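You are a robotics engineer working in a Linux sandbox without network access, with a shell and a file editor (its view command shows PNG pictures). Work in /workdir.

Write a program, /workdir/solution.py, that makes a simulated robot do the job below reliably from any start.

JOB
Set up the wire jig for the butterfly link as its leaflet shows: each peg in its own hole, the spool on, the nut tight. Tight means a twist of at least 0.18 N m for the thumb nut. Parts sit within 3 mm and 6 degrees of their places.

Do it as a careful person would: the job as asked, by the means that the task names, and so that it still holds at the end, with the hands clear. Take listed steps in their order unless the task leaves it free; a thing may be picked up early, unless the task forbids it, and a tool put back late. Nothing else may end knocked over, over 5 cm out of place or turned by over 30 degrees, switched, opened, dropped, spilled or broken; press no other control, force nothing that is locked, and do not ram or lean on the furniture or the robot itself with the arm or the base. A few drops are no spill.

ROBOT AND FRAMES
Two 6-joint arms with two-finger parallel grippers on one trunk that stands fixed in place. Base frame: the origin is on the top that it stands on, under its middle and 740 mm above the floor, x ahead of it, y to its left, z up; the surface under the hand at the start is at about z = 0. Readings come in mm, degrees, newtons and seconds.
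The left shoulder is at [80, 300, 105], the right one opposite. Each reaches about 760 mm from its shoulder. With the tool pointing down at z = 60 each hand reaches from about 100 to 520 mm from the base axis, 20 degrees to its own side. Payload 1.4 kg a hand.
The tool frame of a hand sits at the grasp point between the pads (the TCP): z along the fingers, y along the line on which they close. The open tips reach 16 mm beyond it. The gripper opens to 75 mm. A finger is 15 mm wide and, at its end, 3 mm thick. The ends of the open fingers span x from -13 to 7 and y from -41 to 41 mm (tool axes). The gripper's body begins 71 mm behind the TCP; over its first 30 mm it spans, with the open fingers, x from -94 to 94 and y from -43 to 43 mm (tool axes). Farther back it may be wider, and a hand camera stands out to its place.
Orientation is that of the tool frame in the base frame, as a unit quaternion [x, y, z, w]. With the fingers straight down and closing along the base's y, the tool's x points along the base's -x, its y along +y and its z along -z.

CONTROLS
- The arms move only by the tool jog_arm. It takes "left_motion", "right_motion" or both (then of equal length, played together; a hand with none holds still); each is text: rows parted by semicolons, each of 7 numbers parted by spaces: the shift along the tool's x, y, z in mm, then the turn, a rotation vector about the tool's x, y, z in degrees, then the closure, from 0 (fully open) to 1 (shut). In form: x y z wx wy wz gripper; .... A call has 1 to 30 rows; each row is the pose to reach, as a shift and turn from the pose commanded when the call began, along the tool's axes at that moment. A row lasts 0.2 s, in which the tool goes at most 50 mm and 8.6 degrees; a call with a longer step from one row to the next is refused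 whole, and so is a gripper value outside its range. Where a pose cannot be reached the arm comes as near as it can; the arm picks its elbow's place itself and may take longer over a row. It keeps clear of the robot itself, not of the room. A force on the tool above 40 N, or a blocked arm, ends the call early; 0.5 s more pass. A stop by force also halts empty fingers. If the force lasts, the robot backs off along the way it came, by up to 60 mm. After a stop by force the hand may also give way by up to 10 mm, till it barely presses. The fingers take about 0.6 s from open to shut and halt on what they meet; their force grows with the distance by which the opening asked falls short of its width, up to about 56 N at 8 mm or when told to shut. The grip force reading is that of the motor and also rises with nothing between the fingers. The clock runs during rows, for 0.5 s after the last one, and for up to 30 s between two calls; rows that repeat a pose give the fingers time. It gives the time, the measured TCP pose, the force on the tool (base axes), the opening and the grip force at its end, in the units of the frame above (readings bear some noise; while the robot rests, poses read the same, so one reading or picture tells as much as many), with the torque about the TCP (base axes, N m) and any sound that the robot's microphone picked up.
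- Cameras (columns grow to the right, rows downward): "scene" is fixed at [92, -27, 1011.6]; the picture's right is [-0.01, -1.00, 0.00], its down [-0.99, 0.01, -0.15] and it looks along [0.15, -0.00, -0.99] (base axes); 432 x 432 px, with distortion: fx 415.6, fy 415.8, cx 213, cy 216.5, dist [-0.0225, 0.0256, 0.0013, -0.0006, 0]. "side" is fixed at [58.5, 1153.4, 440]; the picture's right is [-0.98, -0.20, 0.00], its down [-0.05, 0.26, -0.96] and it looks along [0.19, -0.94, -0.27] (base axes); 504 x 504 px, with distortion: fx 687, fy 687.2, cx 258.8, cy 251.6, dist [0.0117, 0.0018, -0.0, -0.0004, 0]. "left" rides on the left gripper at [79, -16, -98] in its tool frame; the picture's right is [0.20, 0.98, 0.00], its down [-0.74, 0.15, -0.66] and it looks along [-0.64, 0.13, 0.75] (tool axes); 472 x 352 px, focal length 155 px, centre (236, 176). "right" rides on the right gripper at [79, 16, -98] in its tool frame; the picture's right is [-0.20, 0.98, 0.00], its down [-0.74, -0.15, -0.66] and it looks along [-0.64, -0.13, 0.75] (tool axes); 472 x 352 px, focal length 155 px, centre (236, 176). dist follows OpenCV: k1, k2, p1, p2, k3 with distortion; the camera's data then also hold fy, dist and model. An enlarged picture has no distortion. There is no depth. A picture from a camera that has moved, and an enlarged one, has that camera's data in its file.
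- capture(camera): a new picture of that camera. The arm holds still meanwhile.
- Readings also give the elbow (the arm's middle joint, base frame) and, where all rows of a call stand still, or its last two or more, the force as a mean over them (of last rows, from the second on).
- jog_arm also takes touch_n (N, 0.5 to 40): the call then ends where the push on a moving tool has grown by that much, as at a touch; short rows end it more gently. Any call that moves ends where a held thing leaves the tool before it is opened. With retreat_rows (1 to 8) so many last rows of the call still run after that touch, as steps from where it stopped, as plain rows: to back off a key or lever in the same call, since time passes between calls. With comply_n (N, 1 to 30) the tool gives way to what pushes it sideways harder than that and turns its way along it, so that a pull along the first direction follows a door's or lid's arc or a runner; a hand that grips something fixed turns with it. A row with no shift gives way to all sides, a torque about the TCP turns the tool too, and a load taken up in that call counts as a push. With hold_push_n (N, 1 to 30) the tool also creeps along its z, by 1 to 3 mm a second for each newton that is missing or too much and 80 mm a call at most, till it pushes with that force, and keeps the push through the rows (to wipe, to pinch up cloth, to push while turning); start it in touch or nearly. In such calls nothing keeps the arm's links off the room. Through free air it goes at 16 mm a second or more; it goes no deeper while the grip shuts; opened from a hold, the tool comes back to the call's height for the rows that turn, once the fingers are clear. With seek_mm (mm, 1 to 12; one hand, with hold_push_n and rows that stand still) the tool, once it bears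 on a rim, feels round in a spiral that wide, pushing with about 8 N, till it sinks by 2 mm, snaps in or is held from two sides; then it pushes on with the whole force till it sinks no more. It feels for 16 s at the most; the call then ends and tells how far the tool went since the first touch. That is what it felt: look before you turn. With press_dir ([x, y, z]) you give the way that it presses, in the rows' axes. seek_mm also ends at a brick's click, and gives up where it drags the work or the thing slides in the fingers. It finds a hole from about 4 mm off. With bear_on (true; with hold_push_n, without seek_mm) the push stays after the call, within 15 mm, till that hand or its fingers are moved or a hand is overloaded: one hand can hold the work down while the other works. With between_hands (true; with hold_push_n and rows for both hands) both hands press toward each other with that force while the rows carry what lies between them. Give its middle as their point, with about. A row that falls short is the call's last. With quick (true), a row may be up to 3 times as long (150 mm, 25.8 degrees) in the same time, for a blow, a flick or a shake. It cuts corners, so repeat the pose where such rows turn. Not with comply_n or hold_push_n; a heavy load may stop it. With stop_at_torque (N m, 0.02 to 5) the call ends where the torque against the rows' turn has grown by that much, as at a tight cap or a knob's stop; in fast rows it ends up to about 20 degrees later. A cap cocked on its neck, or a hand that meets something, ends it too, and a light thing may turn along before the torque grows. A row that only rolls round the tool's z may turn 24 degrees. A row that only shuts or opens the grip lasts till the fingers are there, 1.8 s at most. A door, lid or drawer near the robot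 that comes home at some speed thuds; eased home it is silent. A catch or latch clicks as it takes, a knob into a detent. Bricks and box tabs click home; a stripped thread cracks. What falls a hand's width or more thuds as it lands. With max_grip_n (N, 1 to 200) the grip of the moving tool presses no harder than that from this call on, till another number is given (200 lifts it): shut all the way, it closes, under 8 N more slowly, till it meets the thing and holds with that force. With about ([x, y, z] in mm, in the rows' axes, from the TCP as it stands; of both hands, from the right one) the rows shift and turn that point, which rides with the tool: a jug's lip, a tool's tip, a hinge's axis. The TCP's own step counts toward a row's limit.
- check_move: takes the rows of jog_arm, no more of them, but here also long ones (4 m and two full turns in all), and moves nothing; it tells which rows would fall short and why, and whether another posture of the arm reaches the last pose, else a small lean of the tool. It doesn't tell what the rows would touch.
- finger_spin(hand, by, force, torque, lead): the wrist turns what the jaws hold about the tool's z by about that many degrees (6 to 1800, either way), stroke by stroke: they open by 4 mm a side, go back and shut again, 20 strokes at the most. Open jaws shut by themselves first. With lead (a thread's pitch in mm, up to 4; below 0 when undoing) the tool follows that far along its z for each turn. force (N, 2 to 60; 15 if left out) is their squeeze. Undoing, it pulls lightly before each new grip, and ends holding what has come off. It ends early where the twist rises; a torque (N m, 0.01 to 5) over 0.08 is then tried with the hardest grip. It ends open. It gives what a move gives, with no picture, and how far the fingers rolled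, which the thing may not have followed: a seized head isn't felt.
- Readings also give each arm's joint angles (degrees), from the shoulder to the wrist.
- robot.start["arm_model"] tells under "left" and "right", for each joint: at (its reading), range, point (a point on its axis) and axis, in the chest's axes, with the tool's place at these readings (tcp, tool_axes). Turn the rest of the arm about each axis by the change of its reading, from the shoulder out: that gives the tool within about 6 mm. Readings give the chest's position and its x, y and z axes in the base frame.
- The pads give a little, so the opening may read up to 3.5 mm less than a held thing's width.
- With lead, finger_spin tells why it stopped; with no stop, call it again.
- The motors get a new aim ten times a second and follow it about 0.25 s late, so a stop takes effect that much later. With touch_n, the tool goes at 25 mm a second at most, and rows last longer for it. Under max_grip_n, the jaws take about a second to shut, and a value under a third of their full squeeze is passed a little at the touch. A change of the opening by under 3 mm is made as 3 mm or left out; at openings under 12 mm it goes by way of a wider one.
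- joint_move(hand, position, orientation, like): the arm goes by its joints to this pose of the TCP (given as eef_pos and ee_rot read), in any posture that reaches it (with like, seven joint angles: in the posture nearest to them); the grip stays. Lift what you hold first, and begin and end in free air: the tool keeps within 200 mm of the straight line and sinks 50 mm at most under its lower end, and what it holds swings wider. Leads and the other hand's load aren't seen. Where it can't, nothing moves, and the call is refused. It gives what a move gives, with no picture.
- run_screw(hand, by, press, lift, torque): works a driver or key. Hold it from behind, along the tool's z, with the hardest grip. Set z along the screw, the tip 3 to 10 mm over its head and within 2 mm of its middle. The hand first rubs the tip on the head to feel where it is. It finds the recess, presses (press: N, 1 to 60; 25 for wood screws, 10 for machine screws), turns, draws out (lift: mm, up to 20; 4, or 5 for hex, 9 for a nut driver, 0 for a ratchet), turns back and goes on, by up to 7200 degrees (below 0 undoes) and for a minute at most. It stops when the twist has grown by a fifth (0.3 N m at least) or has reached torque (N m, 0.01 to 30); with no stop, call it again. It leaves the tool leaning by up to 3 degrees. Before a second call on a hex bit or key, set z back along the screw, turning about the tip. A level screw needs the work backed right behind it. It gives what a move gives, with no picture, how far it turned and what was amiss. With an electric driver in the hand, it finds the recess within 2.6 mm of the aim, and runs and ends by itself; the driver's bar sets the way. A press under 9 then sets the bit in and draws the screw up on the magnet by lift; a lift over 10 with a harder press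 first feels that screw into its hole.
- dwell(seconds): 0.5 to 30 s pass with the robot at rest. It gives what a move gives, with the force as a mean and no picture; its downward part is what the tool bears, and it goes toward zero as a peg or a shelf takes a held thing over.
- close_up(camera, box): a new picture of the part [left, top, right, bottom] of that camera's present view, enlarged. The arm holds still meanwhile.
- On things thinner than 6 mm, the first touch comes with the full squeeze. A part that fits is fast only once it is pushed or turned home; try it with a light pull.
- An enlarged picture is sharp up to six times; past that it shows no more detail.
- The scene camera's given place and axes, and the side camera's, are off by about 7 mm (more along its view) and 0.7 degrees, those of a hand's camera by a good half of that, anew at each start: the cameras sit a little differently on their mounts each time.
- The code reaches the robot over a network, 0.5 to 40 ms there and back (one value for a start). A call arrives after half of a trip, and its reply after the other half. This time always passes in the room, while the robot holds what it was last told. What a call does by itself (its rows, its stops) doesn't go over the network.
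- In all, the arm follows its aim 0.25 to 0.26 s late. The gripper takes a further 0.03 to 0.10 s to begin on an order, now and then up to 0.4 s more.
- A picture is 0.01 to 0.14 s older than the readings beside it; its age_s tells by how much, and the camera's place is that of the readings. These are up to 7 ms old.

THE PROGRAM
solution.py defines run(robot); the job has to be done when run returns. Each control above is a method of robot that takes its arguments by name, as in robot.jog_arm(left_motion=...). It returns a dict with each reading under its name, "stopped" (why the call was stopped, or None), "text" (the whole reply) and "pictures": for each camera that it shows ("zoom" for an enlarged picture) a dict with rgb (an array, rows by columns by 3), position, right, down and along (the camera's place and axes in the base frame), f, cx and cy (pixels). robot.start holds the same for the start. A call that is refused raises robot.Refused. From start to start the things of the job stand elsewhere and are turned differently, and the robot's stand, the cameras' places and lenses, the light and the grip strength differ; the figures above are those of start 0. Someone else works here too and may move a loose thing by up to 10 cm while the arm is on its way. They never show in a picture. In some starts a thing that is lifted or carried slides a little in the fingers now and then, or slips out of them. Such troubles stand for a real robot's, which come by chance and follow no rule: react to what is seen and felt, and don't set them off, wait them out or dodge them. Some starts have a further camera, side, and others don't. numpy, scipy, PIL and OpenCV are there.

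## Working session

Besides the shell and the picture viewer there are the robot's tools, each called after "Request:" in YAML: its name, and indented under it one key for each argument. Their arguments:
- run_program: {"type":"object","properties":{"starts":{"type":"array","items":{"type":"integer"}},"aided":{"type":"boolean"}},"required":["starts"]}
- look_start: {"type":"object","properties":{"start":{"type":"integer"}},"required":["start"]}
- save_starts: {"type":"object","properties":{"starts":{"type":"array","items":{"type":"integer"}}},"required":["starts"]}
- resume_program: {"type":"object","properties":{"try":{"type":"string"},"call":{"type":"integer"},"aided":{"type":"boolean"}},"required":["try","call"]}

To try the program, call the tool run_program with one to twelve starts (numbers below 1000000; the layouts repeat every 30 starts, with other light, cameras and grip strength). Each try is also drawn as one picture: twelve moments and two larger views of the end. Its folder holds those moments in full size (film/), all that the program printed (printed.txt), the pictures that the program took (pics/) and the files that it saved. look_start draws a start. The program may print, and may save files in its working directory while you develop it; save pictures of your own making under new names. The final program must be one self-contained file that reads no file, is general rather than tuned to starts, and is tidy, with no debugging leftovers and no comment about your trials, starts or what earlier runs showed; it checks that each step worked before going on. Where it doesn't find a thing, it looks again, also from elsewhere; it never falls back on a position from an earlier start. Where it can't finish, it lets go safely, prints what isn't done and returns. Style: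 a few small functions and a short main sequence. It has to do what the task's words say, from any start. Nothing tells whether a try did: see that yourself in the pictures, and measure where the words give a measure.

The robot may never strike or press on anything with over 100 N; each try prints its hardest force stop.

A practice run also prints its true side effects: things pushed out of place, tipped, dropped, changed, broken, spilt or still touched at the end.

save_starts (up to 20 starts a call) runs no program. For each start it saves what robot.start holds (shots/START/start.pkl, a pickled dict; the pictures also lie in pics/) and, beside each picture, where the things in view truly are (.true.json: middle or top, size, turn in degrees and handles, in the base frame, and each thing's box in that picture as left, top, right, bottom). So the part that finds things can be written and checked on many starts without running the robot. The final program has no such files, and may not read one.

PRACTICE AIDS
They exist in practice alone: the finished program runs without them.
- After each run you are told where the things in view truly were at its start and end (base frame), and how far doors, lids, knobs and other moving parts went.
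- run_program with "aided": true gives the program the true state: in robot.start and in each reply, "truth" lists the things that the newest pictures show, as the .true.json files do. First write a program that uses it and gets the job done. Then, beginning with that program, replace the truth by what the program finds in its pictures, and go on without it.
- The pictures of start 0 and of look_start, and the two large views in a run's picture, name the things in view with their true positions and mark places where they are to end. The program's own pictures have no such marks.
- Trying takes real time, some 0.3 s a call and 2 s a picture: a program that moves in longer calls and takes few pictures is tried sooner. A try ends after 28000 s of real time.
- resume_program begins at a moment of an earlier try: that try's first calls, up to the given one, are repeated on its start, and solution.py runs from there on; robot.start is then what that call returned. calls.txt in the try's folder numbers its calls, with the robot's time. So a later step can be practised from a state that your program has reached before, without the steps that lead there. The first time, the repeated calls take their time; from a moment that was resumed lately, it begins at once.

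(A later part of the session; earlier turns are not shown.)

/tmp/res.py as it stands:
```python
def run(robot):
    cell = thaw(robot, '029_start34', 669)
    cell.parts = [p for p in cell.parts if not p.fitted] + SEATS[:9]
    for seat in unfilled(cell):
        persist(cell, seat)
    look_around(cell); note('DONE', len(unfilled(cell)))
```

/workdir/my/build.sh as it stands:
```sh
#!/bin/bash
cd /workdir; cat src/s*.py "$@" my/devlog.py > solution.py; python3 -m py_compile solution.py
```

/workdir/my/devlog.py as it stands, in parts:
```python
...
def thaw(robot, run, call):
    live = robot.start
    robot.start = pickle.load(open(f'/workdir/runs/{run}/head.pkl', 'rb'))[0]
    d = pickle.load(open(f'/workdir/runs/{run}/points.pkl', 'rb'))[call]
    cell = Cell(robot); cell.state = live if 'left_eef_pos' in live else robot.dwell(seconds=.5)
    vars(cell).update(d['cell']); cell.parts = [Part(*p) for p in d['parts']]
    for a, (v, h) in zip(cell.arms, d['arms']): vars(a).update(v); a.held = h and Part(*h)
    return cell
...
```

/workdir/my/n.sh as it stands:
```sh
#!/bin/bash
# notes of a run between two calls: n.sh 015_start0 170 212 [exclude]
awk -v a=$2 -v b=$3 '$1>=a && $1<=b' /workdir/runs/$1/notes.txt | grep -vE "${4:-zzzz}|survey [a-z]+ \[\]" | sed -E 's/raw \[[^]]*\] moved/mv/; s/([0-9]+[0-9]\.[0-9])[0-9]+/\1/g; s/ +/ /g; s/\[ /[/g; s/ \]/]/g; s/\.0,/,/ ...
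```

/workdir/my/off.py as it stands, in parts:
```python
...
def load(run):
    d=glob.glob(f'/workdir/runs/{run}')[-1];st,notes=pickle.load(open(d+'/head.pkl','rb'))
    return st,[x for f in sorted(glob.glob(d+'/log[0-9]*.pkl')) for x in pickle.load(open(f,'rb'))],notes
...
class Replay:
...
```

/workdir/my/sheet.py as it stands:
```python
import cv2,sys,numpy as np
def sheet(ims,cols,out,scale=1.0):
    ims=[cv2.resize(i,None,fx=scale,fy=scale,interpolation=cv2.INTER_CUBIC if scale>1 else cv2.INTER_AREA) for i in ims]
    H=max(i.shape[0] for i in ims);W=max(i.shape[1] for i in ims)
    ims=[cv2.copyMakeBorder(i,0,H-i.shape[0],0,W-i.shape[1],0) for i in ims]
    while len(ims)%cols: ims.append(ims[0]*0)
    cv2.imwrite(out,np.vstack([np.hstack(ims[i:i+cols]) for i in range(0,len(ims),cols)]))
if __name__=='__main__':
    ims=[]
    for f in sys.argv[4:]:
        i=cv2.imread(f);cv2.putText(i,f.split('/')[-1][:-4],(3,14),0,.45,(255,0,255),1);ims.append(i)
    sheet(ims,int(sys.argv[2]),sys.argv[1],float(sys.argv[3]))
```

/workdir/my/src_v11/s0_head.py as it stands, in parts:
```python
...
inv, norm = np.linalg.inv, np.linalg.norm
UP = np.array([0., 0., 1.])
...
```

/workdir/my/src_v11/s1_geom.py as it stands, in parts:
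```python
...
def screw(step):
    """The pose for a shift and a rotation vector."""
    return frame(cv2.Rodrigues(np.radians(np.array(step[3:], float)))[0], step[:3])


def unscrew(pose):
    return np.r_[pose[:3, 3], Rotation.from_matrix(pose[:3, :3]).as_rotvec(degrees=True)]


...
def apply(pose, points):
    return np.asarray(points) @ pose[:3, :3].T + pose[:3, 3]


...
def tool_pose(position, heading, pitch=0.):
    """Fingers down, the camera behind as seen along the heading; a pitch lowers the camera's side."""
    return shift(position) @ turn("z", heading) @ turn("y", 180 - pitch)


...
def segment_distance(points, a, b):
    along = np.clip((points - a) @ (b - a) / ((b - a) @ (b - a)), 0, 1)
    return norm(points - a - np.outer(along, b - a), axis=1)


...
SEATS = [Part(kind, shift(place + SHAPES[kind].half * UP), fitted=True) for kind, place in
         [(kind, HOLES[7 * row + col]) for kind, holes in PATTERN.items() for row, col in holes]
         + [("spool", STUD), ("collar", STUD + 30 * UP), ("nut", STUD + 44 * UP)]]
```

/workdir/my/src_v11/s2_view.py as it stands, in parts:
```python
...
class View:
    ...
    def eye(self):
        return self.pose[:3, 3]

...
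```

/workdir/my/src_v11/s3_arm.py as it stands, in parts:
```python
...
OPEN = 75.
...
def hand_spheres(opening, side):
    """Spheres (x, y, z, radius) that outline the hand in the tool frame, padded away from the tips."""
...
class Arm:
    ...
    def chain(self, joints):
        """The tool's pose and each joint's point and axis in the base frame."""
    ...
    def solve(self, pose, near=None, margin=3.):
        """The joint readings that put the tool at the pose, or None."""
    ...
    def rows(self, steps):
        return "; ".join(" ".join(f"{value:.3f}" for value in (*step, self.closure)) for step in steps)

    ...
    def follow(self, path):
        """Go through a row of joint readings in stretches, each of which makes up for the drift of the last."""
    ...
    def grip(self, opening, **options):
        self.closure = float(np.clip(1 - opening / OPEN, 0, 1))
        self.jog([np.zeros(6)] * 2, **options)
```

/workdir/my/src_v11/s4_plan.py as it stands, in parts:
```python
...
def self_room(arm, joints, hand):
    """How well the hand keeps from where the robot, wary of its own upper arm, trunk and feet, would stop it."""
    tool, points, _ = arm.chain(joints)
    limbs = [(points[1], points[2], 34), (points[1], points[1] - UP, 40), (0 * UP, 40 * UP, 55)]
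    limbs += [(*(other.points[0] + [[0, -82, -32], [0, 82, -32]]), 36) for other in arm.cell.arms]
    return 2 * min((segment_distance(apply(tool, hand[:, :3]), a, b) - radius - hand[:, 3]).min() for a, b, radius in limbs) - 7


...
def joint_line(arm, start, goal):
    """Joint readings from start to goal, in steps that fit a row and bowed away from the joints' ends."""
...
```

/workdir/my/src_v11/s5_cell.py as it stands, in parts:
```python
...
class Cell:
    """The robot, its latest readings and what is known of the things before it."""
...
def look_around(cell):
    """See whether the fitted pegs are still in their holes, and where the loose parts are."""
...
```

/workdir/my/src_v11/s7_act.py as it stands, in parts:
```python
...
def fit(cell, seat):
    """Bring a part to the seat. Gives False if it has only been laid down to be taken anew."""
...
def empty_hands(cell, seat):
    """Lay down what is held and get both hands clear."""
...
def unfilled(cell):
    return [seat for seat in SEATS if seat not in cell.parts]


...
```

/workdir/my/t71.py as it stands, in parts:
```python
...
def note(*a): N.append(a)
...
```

View /workdir/my/a.png

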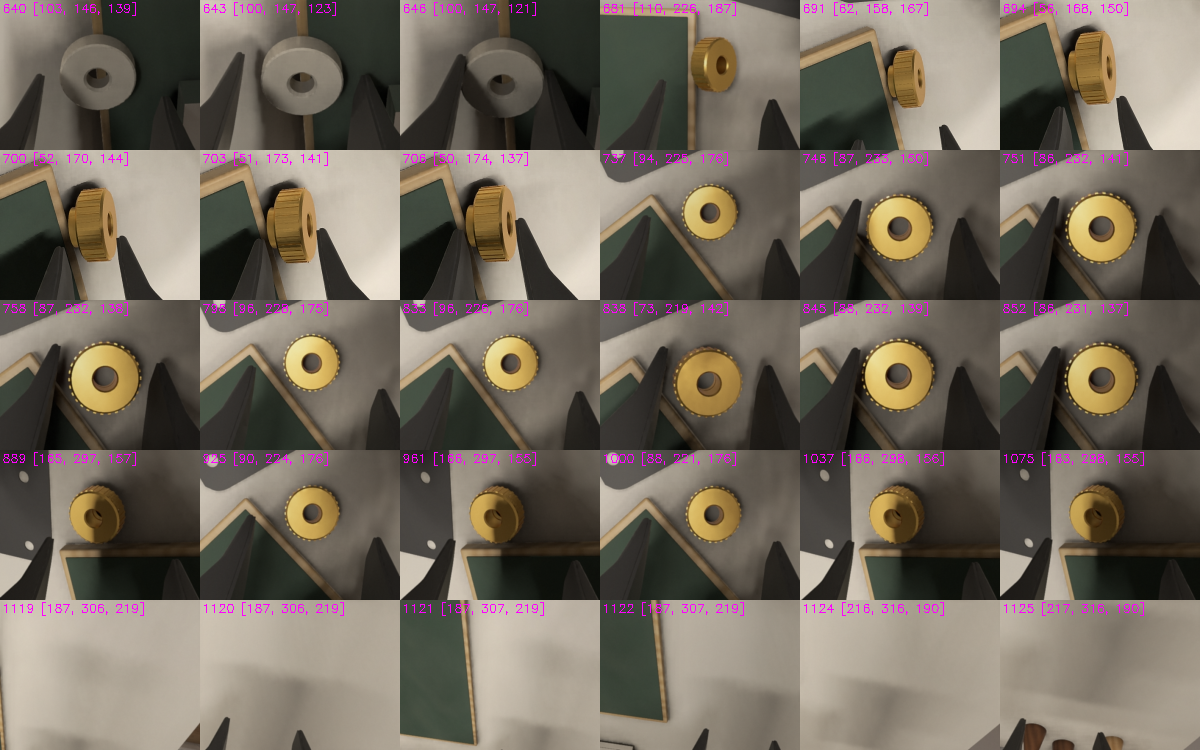

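```bash
cd /workdir && cat my/res.sh; cat my/devlog.py; cat my/calls.py; sed -n '718,728p' runs/035_start2026/calls.txt; grep -n "plan nut" runs/037_start2026/notes.txt | cut -c1-250
```

```text
#!/bin/bash
# res.sh run call nfitted
cat > /tmp/res.py <<E
def run(robot):
    cell = thaw(robot, '$1', $2)
    cell.parts = [p for p in cell.parts if not p.fitted] + SEATS[:$3]
    for seat in unfilled(cell):
        persist(cell, seat)
    look_around(cell); note('DONE', len(unfilled(cell)))
E
/workdir/my/build.sh /tmp/res.py
import pickle, time, traceback
np.set_printoptions(precision=2, suppress=True, linewidth=200)
class Rec:
    def __init__(s, robot):
        s._r = robot; s.start = robot.start; s.Refused = robot.Refused; s.log = []; s.notes = []
    def __getattr__(s, name):
        def f(**k):
            try: r = getattr(s._r, name)(**k)
            except s.Refused as e:
                s.log.append((name, k, str(e))); raise
            s.log.append((name, k, r)); return r
        return f
    def save(s):
        pickle.dump((s.start, s.notes), open('head.pkl', 'wb'))
        for i in range(0, len(s.log), 60): pickle.dump(s.log[i:i+60], open(f'log{i//60:03d}.pkl', 'wb'))
        open('notes.txt', 'w').write('\n'.join(f'{i} {n}' for i, n in s.notes) + '\n')
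def note(*a):
    REC.notes.append((len(REC.log), ' '.join(f'{x:.2f}' if isinstance(x, float) else str(x) for x in a)))
def truth(cell):
    tr = cell.robot.start['truth']; return tr if isinstance(tr, list) else tr['things']
def kind_of(name):
    for k in SHAPES:
        if k in name and 'cone' not in name: return k
_run = run
def run(robot):
    global REC
    REC = Rec(robot)
    try: _run(REC)
    except Exception:
        note(traceback.format_exc()); print(traceback.format_exc()[-100:])
    REC.save()
SHOTS = []
def shot(v, p):
    out = 200; c = v.pixels(p.centre); r = (p.shape.size + 8) * v.f / ((p.centre - v.eye) @ v.pose[:3, 2]); n = max(int(2 * r), 4)
    im = cv2.resize(cv2.getRectSubPix(v.rgb.astype(np.uint8)[..., ::-1].copy(), (n, n), (float(c[0]), float(c[1]))), (out, out), interpolation=cv2.INTER_AREA)
    im = (255 * (im / 255.) ** .75).astype(np.uint8)
    pts, px, _, w = outline(p, v)
    for u, ww in zip(px, w * v.shows(pts)):
        if ww > .2: cv2.circle(im, tuple(np.round(((u - c) * out / n + out / 2 - .5) * 16).astype(int).tolist()), 4, (0, 255, 0) if ww > .9 else (255, 0, 255), -1, cv2.LINE_AA, 4)
    cv2.putText(im, f'{len(REC.log)} {p.score:.2f}', (2, 12), 0, .45, (255, 255, 0)); SHOTS.append(im)
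_save = Rec.save
def save(s):
    _save(s)
    for k in range(0, len(SHOTS), 48):
        ims = SHOTS[k:k + 48]; ims += [ims[0] * 0] * (-len(ims) % 8)
        cv2.imwrite(f'shots{k // 48}.jpg', np.vstack([np.hstack(ims[i:i + 8]) for i in range(0, len(ims), 8)]))
Rec.save = save
def freeze(cell):
    P = lambda p: None if p is None else (p.kind, p.pose.copy(), p.score, p.fitted)
    return dict(cell={k: copy.deepcopy(v) for k, v in vars(cell).items() if k not in ('robot', 'state', 'parts', 'arms')}, parts=[P(p) for p in cell.parts],
                arms=[({k: copy.deepcopy(v) for k, v in vars(a).items() if k not in ('cell', 'held')}, P(a.held)) for a in cell.arms])
def thaw(robot, run, call):
    live = robot.start
    robot.start = pickle.load(open(f'/workdir/runs/{run}/head.pkl', 'rb'))[0]
    d = pickle.load(open(f'/workdir/runs/{run}/points.pkl', 'rb'))[call]
    cell = Cell(robot); cell.state = live if 'left_eef_pos' in live else robot.dwell(seconds=.5)
    vars(cell).update(d['cell']); cell.parts = [Part(*p) for p in d['parts']]
    for a, (v, h) in zip(cell.arms, d['arms']): vars(a).update(v); a.held = h and Part(*h)
    return cell
POINTS = {}
_call = Cell.call
def call(self, control, **arguments):
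    POINTS[len(REC.log)] = freeze(self)
    return _call(self, control, **arguments)
Cell.call = call
_save2 = Rec.save
def save(s):
    _save2(s); pickle.dump(POINTS, open('points.pkl', 'wb'))
Rec.save = save
# calls.py run a b
exec(open('/workdir/my/off.py').read())
import re
rb=Replay(sys.argv[1])
for a,b in zip(sys.argv[2::2],sys.argv[3::2]):
  for i in range(int(a),int(b)+1):
    nm,k,r=rb.log[i-1]
    if nm=='jog_arm' and not isinstance(r,str):
        h='left' if 'left_motion' in k else 'right'
        ex=re.findall(r'\(row[^)]*\)',r['text'])
        print(i,h[0],np.array(k[h+'_motion'].split(';')[-1].split(),float).round(1).tolist(),r[h+'_eef_pos'],[round(x) for x in r[h+'_joint angles']],'F',r[h+'_ft_force'],r[h+'_moment'],r[h+'_opening'],*ex[:1],'STOP' if r['stopped'] else '')
718 946.5 s jog_arm
719 948.4 s jog_arm
720 949.9 s jog_arm
721 951.5 s jog_arm
722 951.5 s close_up
723 951.6 s close_up
724 951.8 s close_up
725 951.8 s close_up
726 951.9 s close_up
727 951.9 s close_up
728 952.0 s close_up
296:635 plan nut [-261.38  -63.22   13.5 ] 105 left cost 28.59 4.39 hold [ 0.5  -2.13 23.28] [-0.    0.98  0.21] open 27.73 [ 13.26  -8.72 134.57  74.9   77.16  15.58]
298:639 plan nut [-261.38  -63.22   12.5 ] 49 right cost 34.07 9.87 hold [ 0.5   2.13 25.28] [-0.    0.98 -0.21] open 17.49 [73.88 34.93 76.96 40.81 78.08 62.49]
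316:681 plan nut [ 55.  110.   19.5] 0 left cost 2.58 1.00 hold [ 0.5  0.  12. ] [-0. -0. -1.] open 39.40 [ 54.39  41.32  58.57  74.4   89.77 -79.67]
```

```bash
cd /workdir && cat > /tmp/res.py <<E
def run(robot):
    cell = thaw(robot, '037_start2026', 635)
    cell.parts = SEATS[:10]
    for a in cell.arms: a.local = np.eye(4); a.closure = 1 - a.opening / OPEN
    look_around(cell)
    try:
        for _ in range(2):
            try:
                fit(cell, SEATS[10]); break
            except Trouble as t:
                note('TROUBLE', t); cell.failures.append(cell.attempt); empty_hands(cell, SEATS[10]); look_around(cell)
    finally: note('DONE', len(unfilled(cell)))
E
my/build.sh /tmp/res.py
```

```text
(no output)
```

Request:
resume_program:
  try: "035_start2026"
  call: 721

```text
start 2026: the program ran to its end; ended at 1080 s after 71 calls; force stops 0; side effects: none; picture: runs/038_start2026/film.png
truly, at the start (base frame, mm): small blue peg middle [331.0, -311.0, 7.0], turned -166.0 degrees; small blue peg middle [231.0, -254.0, 17.0], turned -75.0 degrees; small blue peg middle [452.0, -169.0, 25.0], turned -6.0 degrees; small blue peg middle [156.0, -90.0, 15.0], turned 20.0 degrees; medium red peg middle [452.0, -112.0, 25.0], turned -128.0 degrees; medium red peg middle [459.0, -226.0, 25.0], turned 153.0 degrees; large yellow peg middle [308.0, -335.0, 15.0], turned -86.0 degrees; large yellow peg middle [441.0, 3.0, 25.0], turned -73.0 degrees; copper wire spool middle [332.0, 128.0, 25.0], turned 35.0 degrees; brake collar middle [138.0, 84.0, 15.0], turned -144.0 degrees; thumb nut middle [129.0, 231.0, 12.0], turned 9.0 degrees; short brown ring cone middle [534.0, 377.0, 28.0], turned -77.0 degrees; short beige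 ring cone middle [509.0, 484.0, 28.0], turned -77.0 degrees; teal t-shirt middle [423.0, -531.0, 36.0], its own corners (two of the hem, then the upper outer ends) [[445.0, -607.0, 5.0], [421.0, -538.0, 5.0], [507.0, -460.0, 5.0], [361.0, -602.0, 5.0]], the middle of its top edge [426.0, -444.0, 9.0], 20% lying open; white basket middle [432.0, -532.0, 43.0], turned 13.0 degrees; tall beige ring cone middle [527.0, 534.0, 40.0], turned -77.0 degrees
truly, at the end (base frame, mm): small blue peg middle [253.0, -96.0, 32.0], turned -17.0 degrees; small blue peg middle [228.0, 9.0, 32.0], turned 112.0 degrees; small blue peg middle [293.0, -31.0, 32.0], turned 116.0 degrees; small blue peg middle [258.0, -39.0, 32.0], turned 5.0 degrees; medium red peg middle [227.0, -65.0, 32.0], turned -113.0 degrees; medium red peg middle [219.0, -30.0, 32.0], turned -25.0 degrees; large yellow peg middle [267.0, 0.0, 32.0], turned -25.0 degrees; large yellow peg middle [284.0, -70.0, 32.0], turned -88.0 degrees; copper wire spool middle [234.0, 62.0, 43.0], turned 81.0 degrees; brake collar middle [233.0, 62.0, 63.0], turned -38.0 degrees; thumb nut middle [124.0, 239.0, 7.0], turned -15.0 degrees; teal t-shirt middle [423.0, -531.0, 36.0], its own corners (two of the hem, then the upper outer ends) [[445.0, -607.0, 5.0], [421.0, -538.0, 5.0], [507.0, -460.0, 5.0], [361.0, -602.0, 5.0]], the middle of its top edge [426.0, -444.0, 9.0], 20% lying open; white basket middle [432.0, -532.0, 43.0], turned 13.0 degrees; short beige ring cone middle [509.0, 484.0, 28.0], turned -77.0 degrees; short brown ring cone middle [534.0, 377.0, 28.0], turned -77.0 degrees; tall beige ring cone middle [527.0, 534.0, 40.0], turned -77.0 degrees
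```

```bash
cd /workdir && cp my/final_v2.py solution.py; my/n.sh 038_start2026 0 80; python3 my/calls.py 038_start2026 14 30 | cut -c1-220
```

```text
1 jig moved [-0.52 0.41 0 0 0 -0.08]
2 still [1.79,1.8,1.8,1.79,1.74,1.76,1.81,1.81]
13 survey nut [([-270,-65,10.0],0,1.48),([76,11,41.0],90,0.11),([218,43,38.0],104,-0.03)]
13 plan nut [-269.5 -65.0 9.5] 0 left cost 40.9 7.90 hold [-4.33 0 16.7] [0.49 -0.03 -0.87] open 36.0 [39.5 -4.07 132.6 74.2 84.3 7.66]
18 sight nut [-277.8 -67.0 9.5] raw 12.0 moved [-8.3 -1.99 -0.] tilt 0.06 turned 0.06 score 1.77
25 TROUBLE the left hand did not get there
31 jig moved [-0.01 0.03 0 0 0 -0.01]
32 still [1.79,1.79,1.81,1.8,1.73,1.77,1.81,1.81]
42 survey nut [([-270,-65,9.0],0,1.46),([80,5,41.0],90,0.12)]
42 plan nut [-269.5 -65 9.5] 0 left cost 43.7 10.7 hold [-4.22 0 16.8] [0.52 -0.04 -0.85] open 36.0 [39.5 -1.58 131.8 74.7 84.1 6.31]
47 sight nut [-278.3 -66.7 9.5] raw 9.03 moved [-8.76 -1.77 0.] tilt 0.06 turned 0.06 score 1.55
54 TROUBLE the left hand did not get there
60 jig moved [0 0.01 0 0 0 -0.]
61 still [1.79,1.8,1.8,1.8,1.73,1.77,1.81,1.81]
71 survey nut [([-270,-65,9.0],0,1.46),([76,11,41.0],90,0.11)]
71 DONE 1
14 l [0.0, 0.0, 0.0, 0.0, 0.0, 0.0, 0.4] [147.8, 426.3, 218.1] [-55, -35, 0, 108, 80, 90, 0] F [-0.3, -0.2, 1.0] [0.01, -0.01, -0.01] 47.5 
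15 l [44.9, -110.6, 54.8, 14.3, 13.7, 30.5, 0.4] [227.2, 352.3, 148.7] [-19, -24, 0, 117, 73, 89, 4] F [0.4, -0.1, 0.4] [0.0, 0.04, 0.02] 47.5 
16 l [70.7, -74.1, 42.6, 3.7, 18.5, 27.4, 0.4] [205.5, 259.5, 93.7] [10, -14, 0, 125, 72, 86, 5] F [-0.3, 0.2, 0.3] [0.05, -0.01, 0.01] 47.5 
17 l [78.7, -43.4, 41.9, -7.1, 20.7, 25.0, 0.4] [124.3, 219.9, 58.6] [39, -5, 0, 133, 74, 84, 8] F [0.6, 0.7, -0.4] [-0.01, -0.03, 0.0] 47.5 
19 l [0.0, 0.0, 0.0, 0.0, 0.0, 0.0, 0.5] [123.4, 220.2, 59.2] [39, -5, 0, 133, 74, 84, 8] F [0.2, -0.6, 0.5] [0.0, -0.04, 0.01] 35.6 
20 l [0.1, 3.9, 23.2, -0.2, 1.2, -0.1, 0.5] [123.4, 220.2, 59.2] [39, -5, 0, 133, 74, 84, 8] F [0.4, -0.8, 0.0] [0.01, -0.07, -0.01] 35.6 (row 1: the arm would meet the robot's body; short by 8.0 mm and 0.0 degrees) 
21 l [0.1, 3.9, 23.2, -0.2, 1.2, -0.1, 0.5] [123.4, 220.2, 59.2] [39, -5, 0, 133, 74, 84, 8] F [0.5, -0.3, 0.6] [0.0, -0.05, 0.0] 35.6 (row 1: the arm would meet the robot's body; short by 8.0 mm and 0.0 degrees) 
22 l [0.1, 3.9, 23.2, -0.2, 1.2, -0.1, 0.5] [123.4, 220.2, 59.2] [39, -5, 0, 133, 74, 84, 8] F [0.8, 0.0, 0.4] [-0.01, 0.0, -0.02] 35.6 (row 1: the arm would meet the robot's body; short by 8.0 mm and 0.0 degrees) 
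23 l [0.1, 3.9, 23.2, -0.2, 1.2, -0.1, 0.5] [123.4, 220.2, 59.2] [39, -5, 0, 133, 74, 84, 8] F [-0.1, -0.4, 0.0] [0.04, -0.07, 0.0] 35.6 (row 1: the arm would meet the robot's body; short by 8.0 mm and 0.0 degrees) 
24 l [0.1, 3.9, 23.2, -0.2, 1.2, -0.1, 0.5] [123.4, 220.2, 59.2] [39, -5, 0, 133, 74, 84, 8] F [0.5, -0.4, -0.2] [0.02, -0.04, 0.02] 35.6 (row 1: the arm would meet the robot's body; short by 8.0 mm and 0.0 degrees) 
25 l [0.1, 3.9, 23.2, -0.2, 1.2, -0.1, 0.5] [123.4, 220.2, 59.2] [39, -5, 0, 133, 74, 84, 8] F [0.0, -0.4, -0.5] [0.01, -0.05, 0.04] 35.6 (row 1: the arm would meet the robot's body; short by 8.0 mm and 0.0 degrees) 
26 l [0.0, 0.0, 0.0, 0.0, 0.0, 0.0, 0.4] [123.6, 220.5, 59.2] [39, -5, 0, 133, 74, 84, 7] F [0.0, 0.3, -0.5] [0.01, 0.0, -0.03] 41.6 
27 l [16.4, -1.0, -30.9, 0.0, 0.0, 0.0, 0.4] [120.7, 222.4, 93.4] [39, -8, 0, 127, 83, 84, 7] F [0.4, 0.7, -1.7] [-0.06, 0.01, -0.03] 41.6 
28 l [-49.0, 90.9, -51.4, 6.1, -27.2, -28.6, 0.4] [219.7, 268.9, 119.3] [6, -17, 0, 120, 74, 86, 4] F [-0.9, -0.4, -0.2] [0.01, 0.02, 0.01] 41.6 
29 l [-2.3, 103.8, -61.6, -7.5, -18.5, -29.8, 0.4] [225.8, 376.8, 172.8] [-28, -28, 0, 114, 73, 88, 2] F [-0.9, 0.5, -1.0] [-0.02, -0.05, 0.0] 41.6 
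30 l [23.9, 78.3, -59.8, -13.4, -7.0, -23.0, 0.4] [149.2, 428.4, 217.6] [-55, -35, 0, 108, 80, 90, 0] F [-0.2, -1.0, -0.6] [0.01, -0.01, -0.01] 41.6 
```

```bash
cd /workdir && grep -l check_move my/*.py runs/*/calls.txt 2>/dev/null | head; ls -t my/*.py | head -20; grep -n "self_room\|robot's body" my/*.py | head
```

```text
my/probe.py
my/t48.py
runs/023_start0/calls.txt
runs/024_start0/calls.txt
runs/026_start0/calls.txt
my/t80.py
my/t72.py
my/final_v2.py
my/t71.py
my/t70.py
my/final_v1.py
my/t66.py
my/t65.py
my/t64.py
my/t63.py
my/t62.py
my/t61.py
my/t60.py
my/t52.py
my/t51.py
my/t50.py
my/t49.py
my/t48.py
my/t44.py
my/t47.py
my/final_v1.py:928:def self_room(arm, joints, hand):
my/final_v1.py:940:    return min((np.minimum(room_distance(arm.cell, centres, ignore), trunk) - radii).min(), self_room(arm, joints, hand))
my/final_v1.py:1313:    room = min(elbow_room(arm, ready, hand, part) - 3, elbow_room(arm, joints, hand[hand[:, 2] < -70], part), self_room(arm, joints, hand))
my/final_v2.py:938:def self_room(arm, joints, hand):
my/final_v2.py:950:    return min((np.minimum(room_distance(arm.cell, centres, ignore), trunk) - radii).min(), self_room(arm, joints, hand))
my/final_v2.py:1323:    room = min(elbow_room(arm, ready, hand, part) - 3, elbow_room(arm, joints, hand[hand[:, 2] < -70], part), self_room(arm, joints, hand))
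my/probe.py:15:        if q is None or self_room(arm, q, hand) < 10:
my/t42.py:29:for i in np.flatnonzero(g*(2*y-1)>8)[:25]: print(D[i][0].round(),y[i],T[i,:3,3].round(),round(g[i]),round(self_room(a,D[i][0],hand)))
my/t43.py:6:    print(i,q,r['left_eef_pos'],d.min(),hand[d.argmin()] if d.argmin()<len(hand) else 'link',self_room(a,q,hand))
my/t63.py:7:        c,r=arm.spheres(j,hand);return round((room_distance(arm.cell,c)-r).min()),round((cylinder_distance(apply(inv(arm.cell.base),c),45,0,300)-r).min()),round(self_room(arm,j,hand)),round(gap_between((c,r),os_))
```

```bash
cd /workdir && cat my/probe.py my/t42.py my/t48.py my/t49.py | cut -c1-260; wc -l runs/02[346]_start0/calls.txt; ls runs/02[346]_start0 | tr '\n' ' '
```

```text
def run(robot):
    import pickle
    cell = Cell(robot); cell.base = np.eye(4)
    arm = cell.arms[0]; rng = np.random.default_rng(1); out = []
    for a in cell.arms:
        a.follow(joint_line(a, a.joints, a.parked))
    arm.grip(38)
    hand = hand_spheres(38., 1)
    while len(out) < 700:
        r, t, z = rng.uniform(50, 170), rng.uniform(-40, 130), rng.uniform(5, 120)
        p = np.array([r * np.cos(np.radians(t)), r * np.sin(np.radians(t)), z])
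        pose = screw([*p, *rng.uniform(-35, 35, 2), 0]) @ tool_pose(0 * UP, rng.uniform(0, 360))
        q = arm.solve(pose)
        if q is None or self_room(arm, q, hand) < 10:
            continue
        c, rad = arm.spheres(q, hand)
        g = (cylinder_distance(c, 45, 0, 300) - rad).min()
        if not -25 < g < 45:
            continue
        try:
            text = robot.check_move(left_motion=arm.rows([unscrew(inv(arm.reading) @ arm.chain(q)[0])]))["text"]
        except robot.Refused as e:
            text = 'REF ' + str(e)
        out.append((q, text, 38))
    pickle.dump(out, open('checks.pkl', 'wb'))
exec(open('/workdir/my/off.py').read())
from scipy.optimize import minimize
import collections,re
D=pickle.load(open('runs/026_start0/checks.pkl','rb'));rb=Replay('026_start0');c=Cell(rb);c.base=np.eye(4);a=c.arms[0]
#print(collections.Counter(re.sub(r'[-\d.]+','#',t)[:200] for q,t,o in D).most_common(8))
D=[(q,'no clear' in t) for q,t,o in D]
y=np.array([d[1] for d in D]);hand=hand_spheres(38.,1)
S=[a.spheres(d[0],hand) for d in D];C=np.array([s[0] for s in S]);R=S[0][1]
def gap(v): 
    return np.array([(cylinder_distance(x-[v[1],v[2],0],v[0],-50,v[3])-R).min() for x in C])
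g=gap([45,0,0,300])
for lo in range(-25,45,5): m=(g>=lo)&(g<lo+5);print(lo,m.sum(),y[m].sum(),end=' | ')
print()
for top in ():
  f=lambda v:np.log(1/(.01+.99/(1+np.exp(np.clip(gap(v)*(2*y-1)/3,-40,40))))).sum()
  r=minimize(f,[50,0,0,top],method='Nelder-Mead',options=dict(initial_simplex=np.array([50,0,0,top])+np.vstack([np.zeros(4),10*np.eye(4)]),maxfev=150));print(r.fun,r.x)
H=np.vstack([hand,np.tile([0,0,-300,0],(len(R)-len(hand),1))])
grp=np.where(H[:,2]>-10,0,np.where(H[:,2]>-65,1,np.where(H[:,0]>0,2,3)))
def gap(v):
    d=np.array([segment_distance(x,np.array([v[1],0,-50.]),np.array([v[1],0,v[2]])) for x in C])
    return (d-v[0]-R-np.r_[v[3],v[4],v[5],0][grp]).min(1)
f=lambda v:np.log(1/(.01+.99/(1+np.exp(np.clip(gap(v)*(2*y-1)/3,-40,40))))).sum()
v0=np.array([50,0,40,5,0,0.])
r=minimize(f,v0,method='Nelder-Mead',options=dict(initial_simplex=v0+np.vstack([np.zeros(6),10*np.eye(6)]),maxfev=500));print(r.fun,r.x)
g=gap(r.x)
for lo in range(-25,45,5): m=(g>=lo)&(g<lo+5);print(lo,m.sum(),y[m].sum(),end=' | ')
print()
T=np.array([a.chain(d[0])[0] for d in D])
for i in np.flatnonzero(g*(2*y-1)>8)[:25]: print(D[i][0].round(),y[i],T[i,:3,3].round(),round(g[i]),round(self_room(a,D[i][0],hand)))
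exec(open('/workdir/my/off.py').read())
seen=set();rows=[]
for d in sorted(glob.glob('runs/0*_start*'),reverse=True):
    s=int(d.split('start')[1])%30
    if s in seen or not os.path.exists(d+'/points.pkl'): continue
    pts=pickle.load(open(d+'/points.pkl','rb'))
    if len(pts)<20: continue
    st,notes=pickle.load(open(d+'/head.pkl','rb'));log=pickle.load(open(sorted(glob.glob(d+'/log[0-9]*.pkl'))[0],'rb'))
    if st['time']>1 or log[5][0]=='check_move' or log[0][0]!='jog_arm' or log[1][0]!='jog_arm': continue
    seen.add(s);import types
    c=Cell(types.SimpleNamespace(start=st));c.base=pts[min(len(pts)-1,45)]['cell']['base'];out=[]
    for a in c.arms:
        x,r=a.spheres(a.parked,hand_spheres(OPEN,a.side));out+=[(x[:,0]-r).min() if a.side>0 else (x[:,0]+r).max()]
    rows.append((out[1],s,c.base[:2,3].round(),round(unscrew(c.base)[5]),round(out[0]),log[0][2]['left_ft_force'],log[1][2]['right_ft_force']))
for r in sorted(rows,key=lambda r:r[0]): print(round(r[0]),*r[1:])
exec(open('/workdir/my/off.py').read())
import re
# replays the first survey's close views with both scores
out=[]
for run in sys.argv[1:]:
    rb,pts=opened(run);done=set();line=run[4:]
    for j,n in rb.notes:
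        if not n.startswith('survey') or n.split()[1] in done: continue
        kind=n.split()[1];done.add(kind);c=eval(n.split(None,2)[2]);s=[]
        for k,(ce,t,sc) in enumerate(c):
            i=j-len(c)+1+k;cell,v=view_at(rb,pts,i);out.append((run,i,kind,np.array(ce),sc,v.rgb.astype(np.uint8),v.pose,v.f,v.middle))
pickle.dump(out,open('my/afar.pkl','wb'));print(len(out))
  921 runs/023_start0/calls.txt
 1047 runs/024_start0/calls.txt
  703 runs/026_start0/calls.txt
 2671 total
runs/023_start0: calls.txt checks.pkl film film.png head.pkl log000.pkl notes.txt pics points.pkl printed.txt solution.py  runs/024_start0: calls.txt checks.pkl film film.png head.pkl log000.pkl notes.txt pics points.pkl printed.txt solution.py  runs/026_start0: calls.txt checks.pkl film film.png head.pkl log000.pkl log001.pkl log002.pkl log003.pkl log004.pkl log005.pkl log006.pkl log007.pkl log008.pkl log009.pkl log010.pkl log011.pkl notes.txt pics points.pkl printed.txt solution.py 
```

```bash
cd /workdir && cat > my/probe2.py <<'E'

def run(robot):
    import pickle
    cell = Cell(robot); cell.base = np.eye(4)
    rng = np.random.default_rng(1); out = []
    for a in cell.arms:
        a.parked[0] = 55 * a.side * a.axes[0, 2]
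        a.follow(joint_line(a, a.joints, a.parked)); a.grip(36)
    for k, count in ((0, 500), (1, 900)):
        arm = cell.arms[k]; hand = hand_spheres(36., arm.side)
        while len(out) < count:
            p = np.array([rng.uniform(40, 200), rng.uniform(140, 420), rng.uniform(5, 80)])
            pose = screw([*p, *rng.uniform(-35, 35, 2), 0]) @ tool_pose(0 * UP, rng.uniform(0, 360))
            q = arm.solve(pose)
            if q is None or not -30 < self_room(arm, q, hand) < 50:
                continue
            try:
                text = robot.check_move(**{arm.name + '_motion': arm.rows([unscrew(inv(arm.reading) @ arm.chain(q)[0])])})["text"]
            except robot.Refused as e:
                text = 'REF ' + str(e)
            out.append((q, text, k))
    pickle.dump(out, open('checks.pkl', 'wb'))
E
my/build.sh my/probe2.py
```

```text
(no output)
```

Request:
run_program:
  starts: [2026]

```text
start 2026: the program ran to its end; ended at 68 s after 906 calls; force stops 0; side effects: none; picture: runs/039_start2026/film.png
truly, at the start (base frame, mm): small blue peg middle [331.0, -311.0, 7.0], turned -166.0 degrees; small blue peg middle [231.0, -254.0, 17.0], turned -75.0 degrees; small blue peg middle [452.0, -169.0, 25.0], turned -6.0 degrees; small blue peg middle [156.0, -90.0, 15.0], turned 20.0 degrees; medium red peg middle [452.0, -112.0, 25.0], turned -128.0 degrees; medium red peg middle [459.0, -226.0, 25.0], turned 153.0 degrees; large yellow peg middle [308.0, -335.0, 15.0], turned -86.0 degrees; large yellow peg middle [441.0, 3.0, 25.0], turned -73.0 degrees; copper wire spool middle [332.0, 128.0, 25.0], turned 35.0 degrees; brake collar middle [138.0, 84.0, 15.0], turned -144.0 degrees; thumb nut middle [129.0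, 231.0, 12.0], turned 9.0 degrees; short brown ring cone middle [534.0, 377.0, 28.0], turned -77.0 degrees; short beige ring cone middle [509.0, 484.0, 28.0], turned -77.0 degrees; teal t-shirt middle [423.0, -531.0, 36.0], its own corners (two of the hem, then the upper outer ends) [[445.0, -607.0, 5.0], [421.0, -538.0, 5.0], [507.0, -460.0, 5.0], [361.0, -602.0, 5.0]], the middle of its top edge [426.0, -444.0, 9.0], 20% lying open; white basket middle [432.0, -532.0, 43.0], turned 13.0 degrees; tall beige ring cone middle [527.0, 534.0, 40.0], turned -77.0 degrees
truly, at the end (base frame, mm): small blue peg middle [331.0, -311.0, 7.0], turned -166.0 degrees; small blue peg middle [231.0, -254.0, 17.0], turned -75.0 degrees; small blue peg middle [452.0, -169.0, 25.0], turned -6.0 degrees; small blue peg middle [156.0, -90.0, 15.0], turned 20.0 degrees; medium red peg middle [452.0, -112.0, 25.0], turned -128.0 degrees; medium red peg middle [459.0, -226.0, 25.0], turned 153.0 degrees; large yellow peg middle [308.0, -335.0, 15.0], turned -86.0 degrees; large yellow peg middle [441.0, 3.0, 25.0], turned -73.0 degrees; copper wire spool middle [332.0, 128.0, 25.0], turned 35.0 degrees; brake collar middle [138.0, 84.0, 15.0], turned -144.0 degrees; thumb nut middle [129.0, 231.0, 12.0], turned 9.0 degrees; teal t-shirt middle [423.0, -531.0, 36.0], its own corners (two of the hem, then the upper outer ends) [[445.0, -607.0, 5.0], [421.0, -538.0, 5.0], [507.0, -460.0, 5.0], [361.0, -602.0, 5.0]], the middle of its top edge [426.0, -444.0, 9.0], 20% lying open; white basket middle [432.0, -532.0, 43.0], turned 13.0 degrees; short beige ring cone middle [509.0, 484.0, 28.0], turned -77.0 degrees; short brown ring cone middle [534.0, 377.0, 28.0], turned -77.0 degrees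; tall beige ring cone middle [527.0, 534.0, 40.0], turned -77.0 degrees
```

```bash
cd /workdir && cp my/final_v2.py solution.py; cat > my/t81.py <<'E'
exec(open('/workdir/my/off.py').read())
from scipy.optimize import minimize
import collections,re
D=pickle.load(open('runs/039_start2026/checks.pkl','rb'));rb=Replay('039_start2026');c=Cell(rb);c.base=np.eye(4)
for t,n in collections.Counter(re.sub(r'[-\d.]+','#',t)[:330] for q,t,o in D).most_common(10): print(n,t)
print(c.arms[0].points)
E
python3 my/t81.py
```

```text
168 every row is in reach
156 right hand would fall short: row # (row #: joint # at its end (# is at the shoulder); short by # mm and # degrees; no clear posture reaches the last pose from here; it does with the tool turned by [#, #, #] degrees about the base axes)
135 right hand would fall short: row # (row #: joint # at its end (# is at the shoulder); short by # mm and # degrees; another posture of the arm reaches the last pose)
102 right hand would fall short: row # (row #: joint # at its end (# is at the shoulder); short by # mm and # degrees; no clear posture reaches the last pose from here)
99 left hand would fall short: row # (row #: the arm would meet the robot's body; short by # mm and # degrees; no clear posture reaches the last pose from here; it does with the tool turned by [#, #, #] degrees about the base axes)
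87 left hand would fall short: row # (row #: joint # at its end (# is at the shoulder); short by # mm and # degrees; another posture of the arm reaches the last pose)
62 left hand would fall short: row # (row #: the arm would meet the robot's body; short by # mm and # degrees; another posture of the arm reaches the last pose)
38 left hand would fall short: row # (row #: the arm would meet the robot's body; short by # mm and # degrees; no clear posture reaches the last pose from here)
28 left hand would fall short: row # (row #: joint # at its end (# is at the shoulder); short by # mm and # degrees; no clear posture reaches the last pose from here; it does with the tool turned by [#, #, #] degrees about the base axes)
22 left hand would fall short: row # (row #: joint # at its end (# is at the shoulder); short by # mm and # degrees; no clear posture reaches the last pose from here)
[[ 60.1 299.8  64.2]
 [ 80.1 299.7 105.1]
 [189.5 299.1 345.4]
 [441.7 297.8 351.6]
 [481.9 297.6 278. ]
 [442.7 297.5 242.3]]
```

```bash
cd /workdir && cat > my/t81.py <<'E'
exec(open('/workdir/my/off.py').read())
from scipy.optimize import minimize
D=pickle.load(open('runs/039_start2026/checks.pkl','rb'));rb=Replay('039_start2026');c=Cell(rb);c.base=np.eye(4)
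y=np.array(['no clear' in d[1] for d in D]);K=np.array([d[2] for d in D])
hands=[hand_spheres(36.,s) for s in (1,-1)]
g0=np.array([self_room(c.arms[k],q,hands[k]) for q,t,k in D])
def hist(g,st=8):
  for k in (0,1):
    for lo in range(-4*st,7*st,st): m=(g>=lo)&(g<lo+st)&(K==k);print(lo,m.sum(),y[m].sum(),end=' | ')
    print()
hist(g0)
T=np.array([c.arms[k].chain(q)[0] for q,t,k in D]);C=np.array([apply(t,hands[k][:,:3]) for t,k in zip(T,K)]);H=hands[0];R=H[:,3]
p0=c.arms[0].points[0];P1=np.array([c.arms[0].chain(q)[1][1] if k==0 else c.arms[0].chain(np.r_[-55,-35,108,80,90,0.])[1][1] for q,t,k in D])
P2=np.array([c.arms[0].chain(q)[1][2] if k==0 else c.arms[0].chain(np.r_[-55,-35,108,80,90,0.])[1][2] for q,t,k in D])
dU=np.array([segment_distance(x,a,b) for x,a,b in zip(C,P1,P2)]);dS=norm(C-P1[:,None],axis=2)
grp=np.where(H[:,2]>5,0,np.where(H[:,2]>-20,1,np.where(H[:,2]>-65,2,np.where(H[:,0]>0,3,4))))
def parts(v):
    d=segment_distance(C.reshape(-1,3),p0+[v[1],-v[2],v[3]],p0+[v[1],v[2],v[3]]).reshape(len(C),-1)
    r=R+np.r_[v[4],v[5],v[6],v[7],0][grp]
    return np.array([(d-v[0]-r).min(1),(dU-v[8]-r).min(1),(dS-v[9]-r).min(1)])
gap=lambda v:parts(v).min(0)
v0=np.array([36,0,82,-32,0,0,0,0,34,40.])
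f=lambda v:np.log(1/(.01+.99/(1+np.exp(np.clip(gap(v)*(2*y-1)/2,-40,40)))))[K==0].sum()+(((v-v0)/15)**2).sum()
print(f(v0))
r=minimize(f,v0,method='Nelder-Mead',options=dict(initial_simplex=v0+np.vstack([np.zeros(10),10*np.eye(10)]),maxfev=1200));print(r.fun,r.x)
g=gap(r.x);hist(g,3);w=parts(r.x).argmin(0);print(np.bincount(w[K==0]),np.bincount(w[K==1]))
for i in np.flatnonzero(g*(2*y-1)>5)[:25]: print(K[i],D[i][0].round(),y[i],T[i,:3,3].round(),round(g[i]),w[i],round(g0[i]))
E
python3 my/t81.py
```

```text
-32 46 44 | -24 69 66 | -16 49 39 | -8 80 33 | 0 52 4 | 8 46 0 | 16 40 1 | 24 35 0 | 32 38 0 | 40 33 0 | 48 12 0 | 
-32 28 26 | -24 50 48 | -16 52 47 | -8 38 31 | 0 42 24 | 8 45 28 | 16 38 17 | 24 43 19 | 32 29 8 | 40 30 10 | 48 5 2 | 
118.34124506387103
82.1655321244344 [ 26.2    6.62  79.84 -26.82   4.82   7.53   5.81   1.15  29.84  40.52]
-12 26 26 | -9 41 41 | -6 47 41 | -3 44 35 | 0 47 13 | 3 43 1 | 6 35 0 | 9 31 0 | 12 28 0 | 15 39 1 | 18 32 0 | 
-12 25 25 | -9 34 33 | -6 22 19 | -3 33 32 | 0 31 30 | 3 25 16 | 6 26 12 | 9 30 11 | 12 28 7 | 15 21 6 | 18 20 8 | 
[185  79 236] [284  73  43]
0 [ 57. -22. 136.  79.  92.  82.] False [ 89. 190.  71.] -5 0 -16
0 [111.  -3. 127.  75. 106.  23.] True [ 44. 171.  68.] 16 0 17
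0 [ 44. -22. 147.  49.  61. -44.] False [130. 157.  22.] -5 2 -15
0 [-118.  -16.  135.   83.   90.   96.] False [ 51. 413.  68.] -5 0 -21
1 [ 88.  33.  85.  36. 121. -51.] True [188. 167.  78.] 16 0 28
1 [ 98.  46.  62.  77. 116. -98.] True [111. 160.  65.] 12 0 17
1 [  91.   36.   86.   49.  125. -100.] True [183. 155.  58.] 9 0 2
1 [105.  46.  63.  81. 122. -98.] True [ 64. 153.  73.] 18 0 23
1 [ 93.  44.  67.  55. 123. -58.] True [156. 186.  74.] 5 0 -5
1 [  95.   36.   83.   58.  111. -102.] True [120. 145.  36.] 21 0 29
1 [ 94.  33.  85.  53.  96. -98.] True [ 87. 152.  34.] 10 0 8
1 [ 91.  35.  75.  55. 112.  44.] True [ 82. 152.  53.] 10 0 12
1 [ 87.  59.  39.  83. 123.  61.] True [146. 169.  31.] 6 1 14
1 [ 88.  28.  86.  46. 117. 109.] True [113. 189.  72.] 21 1 46
1 [ 98.  33.  89.  33. 119. -23.] True [ 90. 163.  39.] 10 0 5
1 [ 89.  42.  67.  63. 100. -42.] True [126. 147.  45.] 25 0 39
1 [88. 41. 65. 62. 89. 29.] True [ 51. 156.  53.] 10 1 17
1 [ 96.  36.  80.  56. 102. -84.] True [ 86. 155.  41.] 6 0 -1
1 [ 82.  43.  69.  35. 103.  60.] True [138. 260.  48.] 9 2 40
1 [  93.   36.   81.   45.  115. -103.] True [142. 200.  71.] 11 0 17
1 [87. 43. 57. 72. 84. 33.] True [ 47. 149.  72.] 14 1 47
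1 [ 89.  32.  84.  35. 107. -18.] True [133. 182.  59.] 13 0 28
1 [ 90.  35.  80.  35.  99. -89.] True [127. 234.  69.] 5 1 11
1 [81. 49. 51. 66. 85. 11.] True [116. 185.  56.] 6 0 7
1 [ 81.  32.  82.  37.  68. -78.] True [117. 212.  64.] 7 1 10
```

Request:
save_starts:
  starts: [3000,3001,3002,3003,3004,3005,3006,3007,3008,3009,3010,3011,3012,3013,3014,3015,3016,3017,3018,3019]

```text
shots/3000: start.pkl, pics/000_scene.true.json, pics/000_right.true.json, pics/000_left.true.json, pics/000_side.true.json
shots/3001: start.pkl, pics/000_scene.true.json, pics/000_right.true.json, pics/000_left.true.json, pics/000_side.true.json
shots/3002: start.pkl, pics/000_scene.true.json, pics/000_right.true.json, pics/000_left.true.json, pics/000_side.true.json
shots/3003: start.pkl, pics/000_scene.true.json, pics/000_right.true.json, pics/000_left.true.json, pics/000_side.true.json
shots/3004: start.pkl, pics/000_scene.true.json, pics/000_right.true.json, pics/000_left.true.json, pics/000_side.true.json
shots/3005: start.pkl, pics/000_scene.true.json, pics/000_right.true.json, pics/000_left.true.json, pics/000_side.true.json
shots/3006: start.pkl, pics/000_scene.true.json, pics/000_right.true.json, pics/000_left.true.json, pics/000_side.true.json
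shots/3007: start.pkl, pics/000_scene.true.json, pics/000_right.true.json, pics/000_left.true.json, pics/000_side.true.json
shots/3008: start.pkl, pics/000_scene.true.json, pics/000_right.true.json, pics/000_left.true.json, pics/000_side.true.json
shots/3009: start.pkl, pics/000_scene.true.json, pics/000_right.true.json, pics/000_left.true.json, pics/000_side.true.json
shots/3010: start.pkl, pics/000_scene.true.json, pics/000_right.true.json, pics/000_left.true.json, pics/000_side.true.json
shots/3011: start.pkl, pics/000_scene.true.json, pics/000_right.true.json, pics/000_left.true.json, pics/000_side.true.json
shots/3012: start.pkl, pics/000_scene.true.json, pics/000_right.true.json, pics/000_left.true.json, pics/000_side.true.json
shots/3013: start.pkl, pics/000_scene.true.json, pics/000_right.true.json, pics/000_left.true.json, pics/000_side.true.json
shots/3014: start.pkl, pics/000_scene.true.json, pics/000_right.true.json, pics/000_left.true.json, pics/000_side.true.json
shots/3015: start.pkl, pics/000_scene.true.json, pics/000_right.true.json, pics/000_left.true.json, pics/000_side.true.json
shots/3016: start.pkl, pics/000_scene.true.json, pics/000_right.true.json, pics/000_left.true.json, pics/000_side.true.json
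shots/3017: start.pkl, pics/000_scene.true.json, pics/000_right.true.json, pics/000_left.true.json, pics/000_side.true.json
shots/3018: start.pkl, pics/000_scene.true.json, pics/000_right.true.json, pics/000_left.true.json, pics/000_side.true.json
shots/3019: start.pkl, pics/000_scene.true.json, pics/000_right.true.json, pics/000_left.true.json, pics/000_side.true.json
```

```bash
cd /workdir && cat my/t65.py | cut -c1-240; ls shots/3000 shots/3000/pics
```

```text
exec(open('/workdir/my/off.py').read())
import types
def note(*a): pass
C=pickle.load(open('/workdir/my/cells.pkl','rb'))
def mk(s):
    st,state,d=C[s];cell=Cell(types.SimpleNamespace(start=st));cell.state=state
    vars(cell).update(d['cell']);cell.parts=[Part(*p) for p in d['parts']]
    for a,(v,h) in zip(cell.arms,d['arms']): vars(a).update(v)
    return cell
if __name__=='__main__':
  cases=[];n=0
  for s in C:
    c=mk(s)
    for t in C:
        for p in mk(t).parts:
            n+=1;c.parts=[]
            b=apply(inv(c.base),p.centre);near=min([norm((p.centre-a.foot)[:2]) for a in c.arms]+[norm(b[:2])])
            far=min(norm((p.centre-a.foot)[:2]) for a in c.arms)
            if (near<105 or far>500 or b[0]<40) and room_distance(c,apply(p.pose,p.shape.surface())).min()>-3: cases.append((s,t,p,near,b))
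  print(n,len(cases),'own',[(s,p.kind,round(near),b[:2].round().tolist()) for s,t,p,near,b in cases if s==t])
  pickle.dump([(s,t,p.kind,p.pose,near,b) for s,t,p,near,b in cases],open('/workdir/my/cases.pkl','wb'))
  print(np.histogram([c[3] for c in cases],[0,60,70,80,90,105,1000]))
shots/3000:
pics
start.pkl

shots/3000/pics:
000_left.json
000_left.png
000_left.true.json
000_right.json
000_right.png
000_right.true.json
000_scene.json
000_scene.png
000_scene.true.json
000_side.json
000_side.png
000_side.true.json
```

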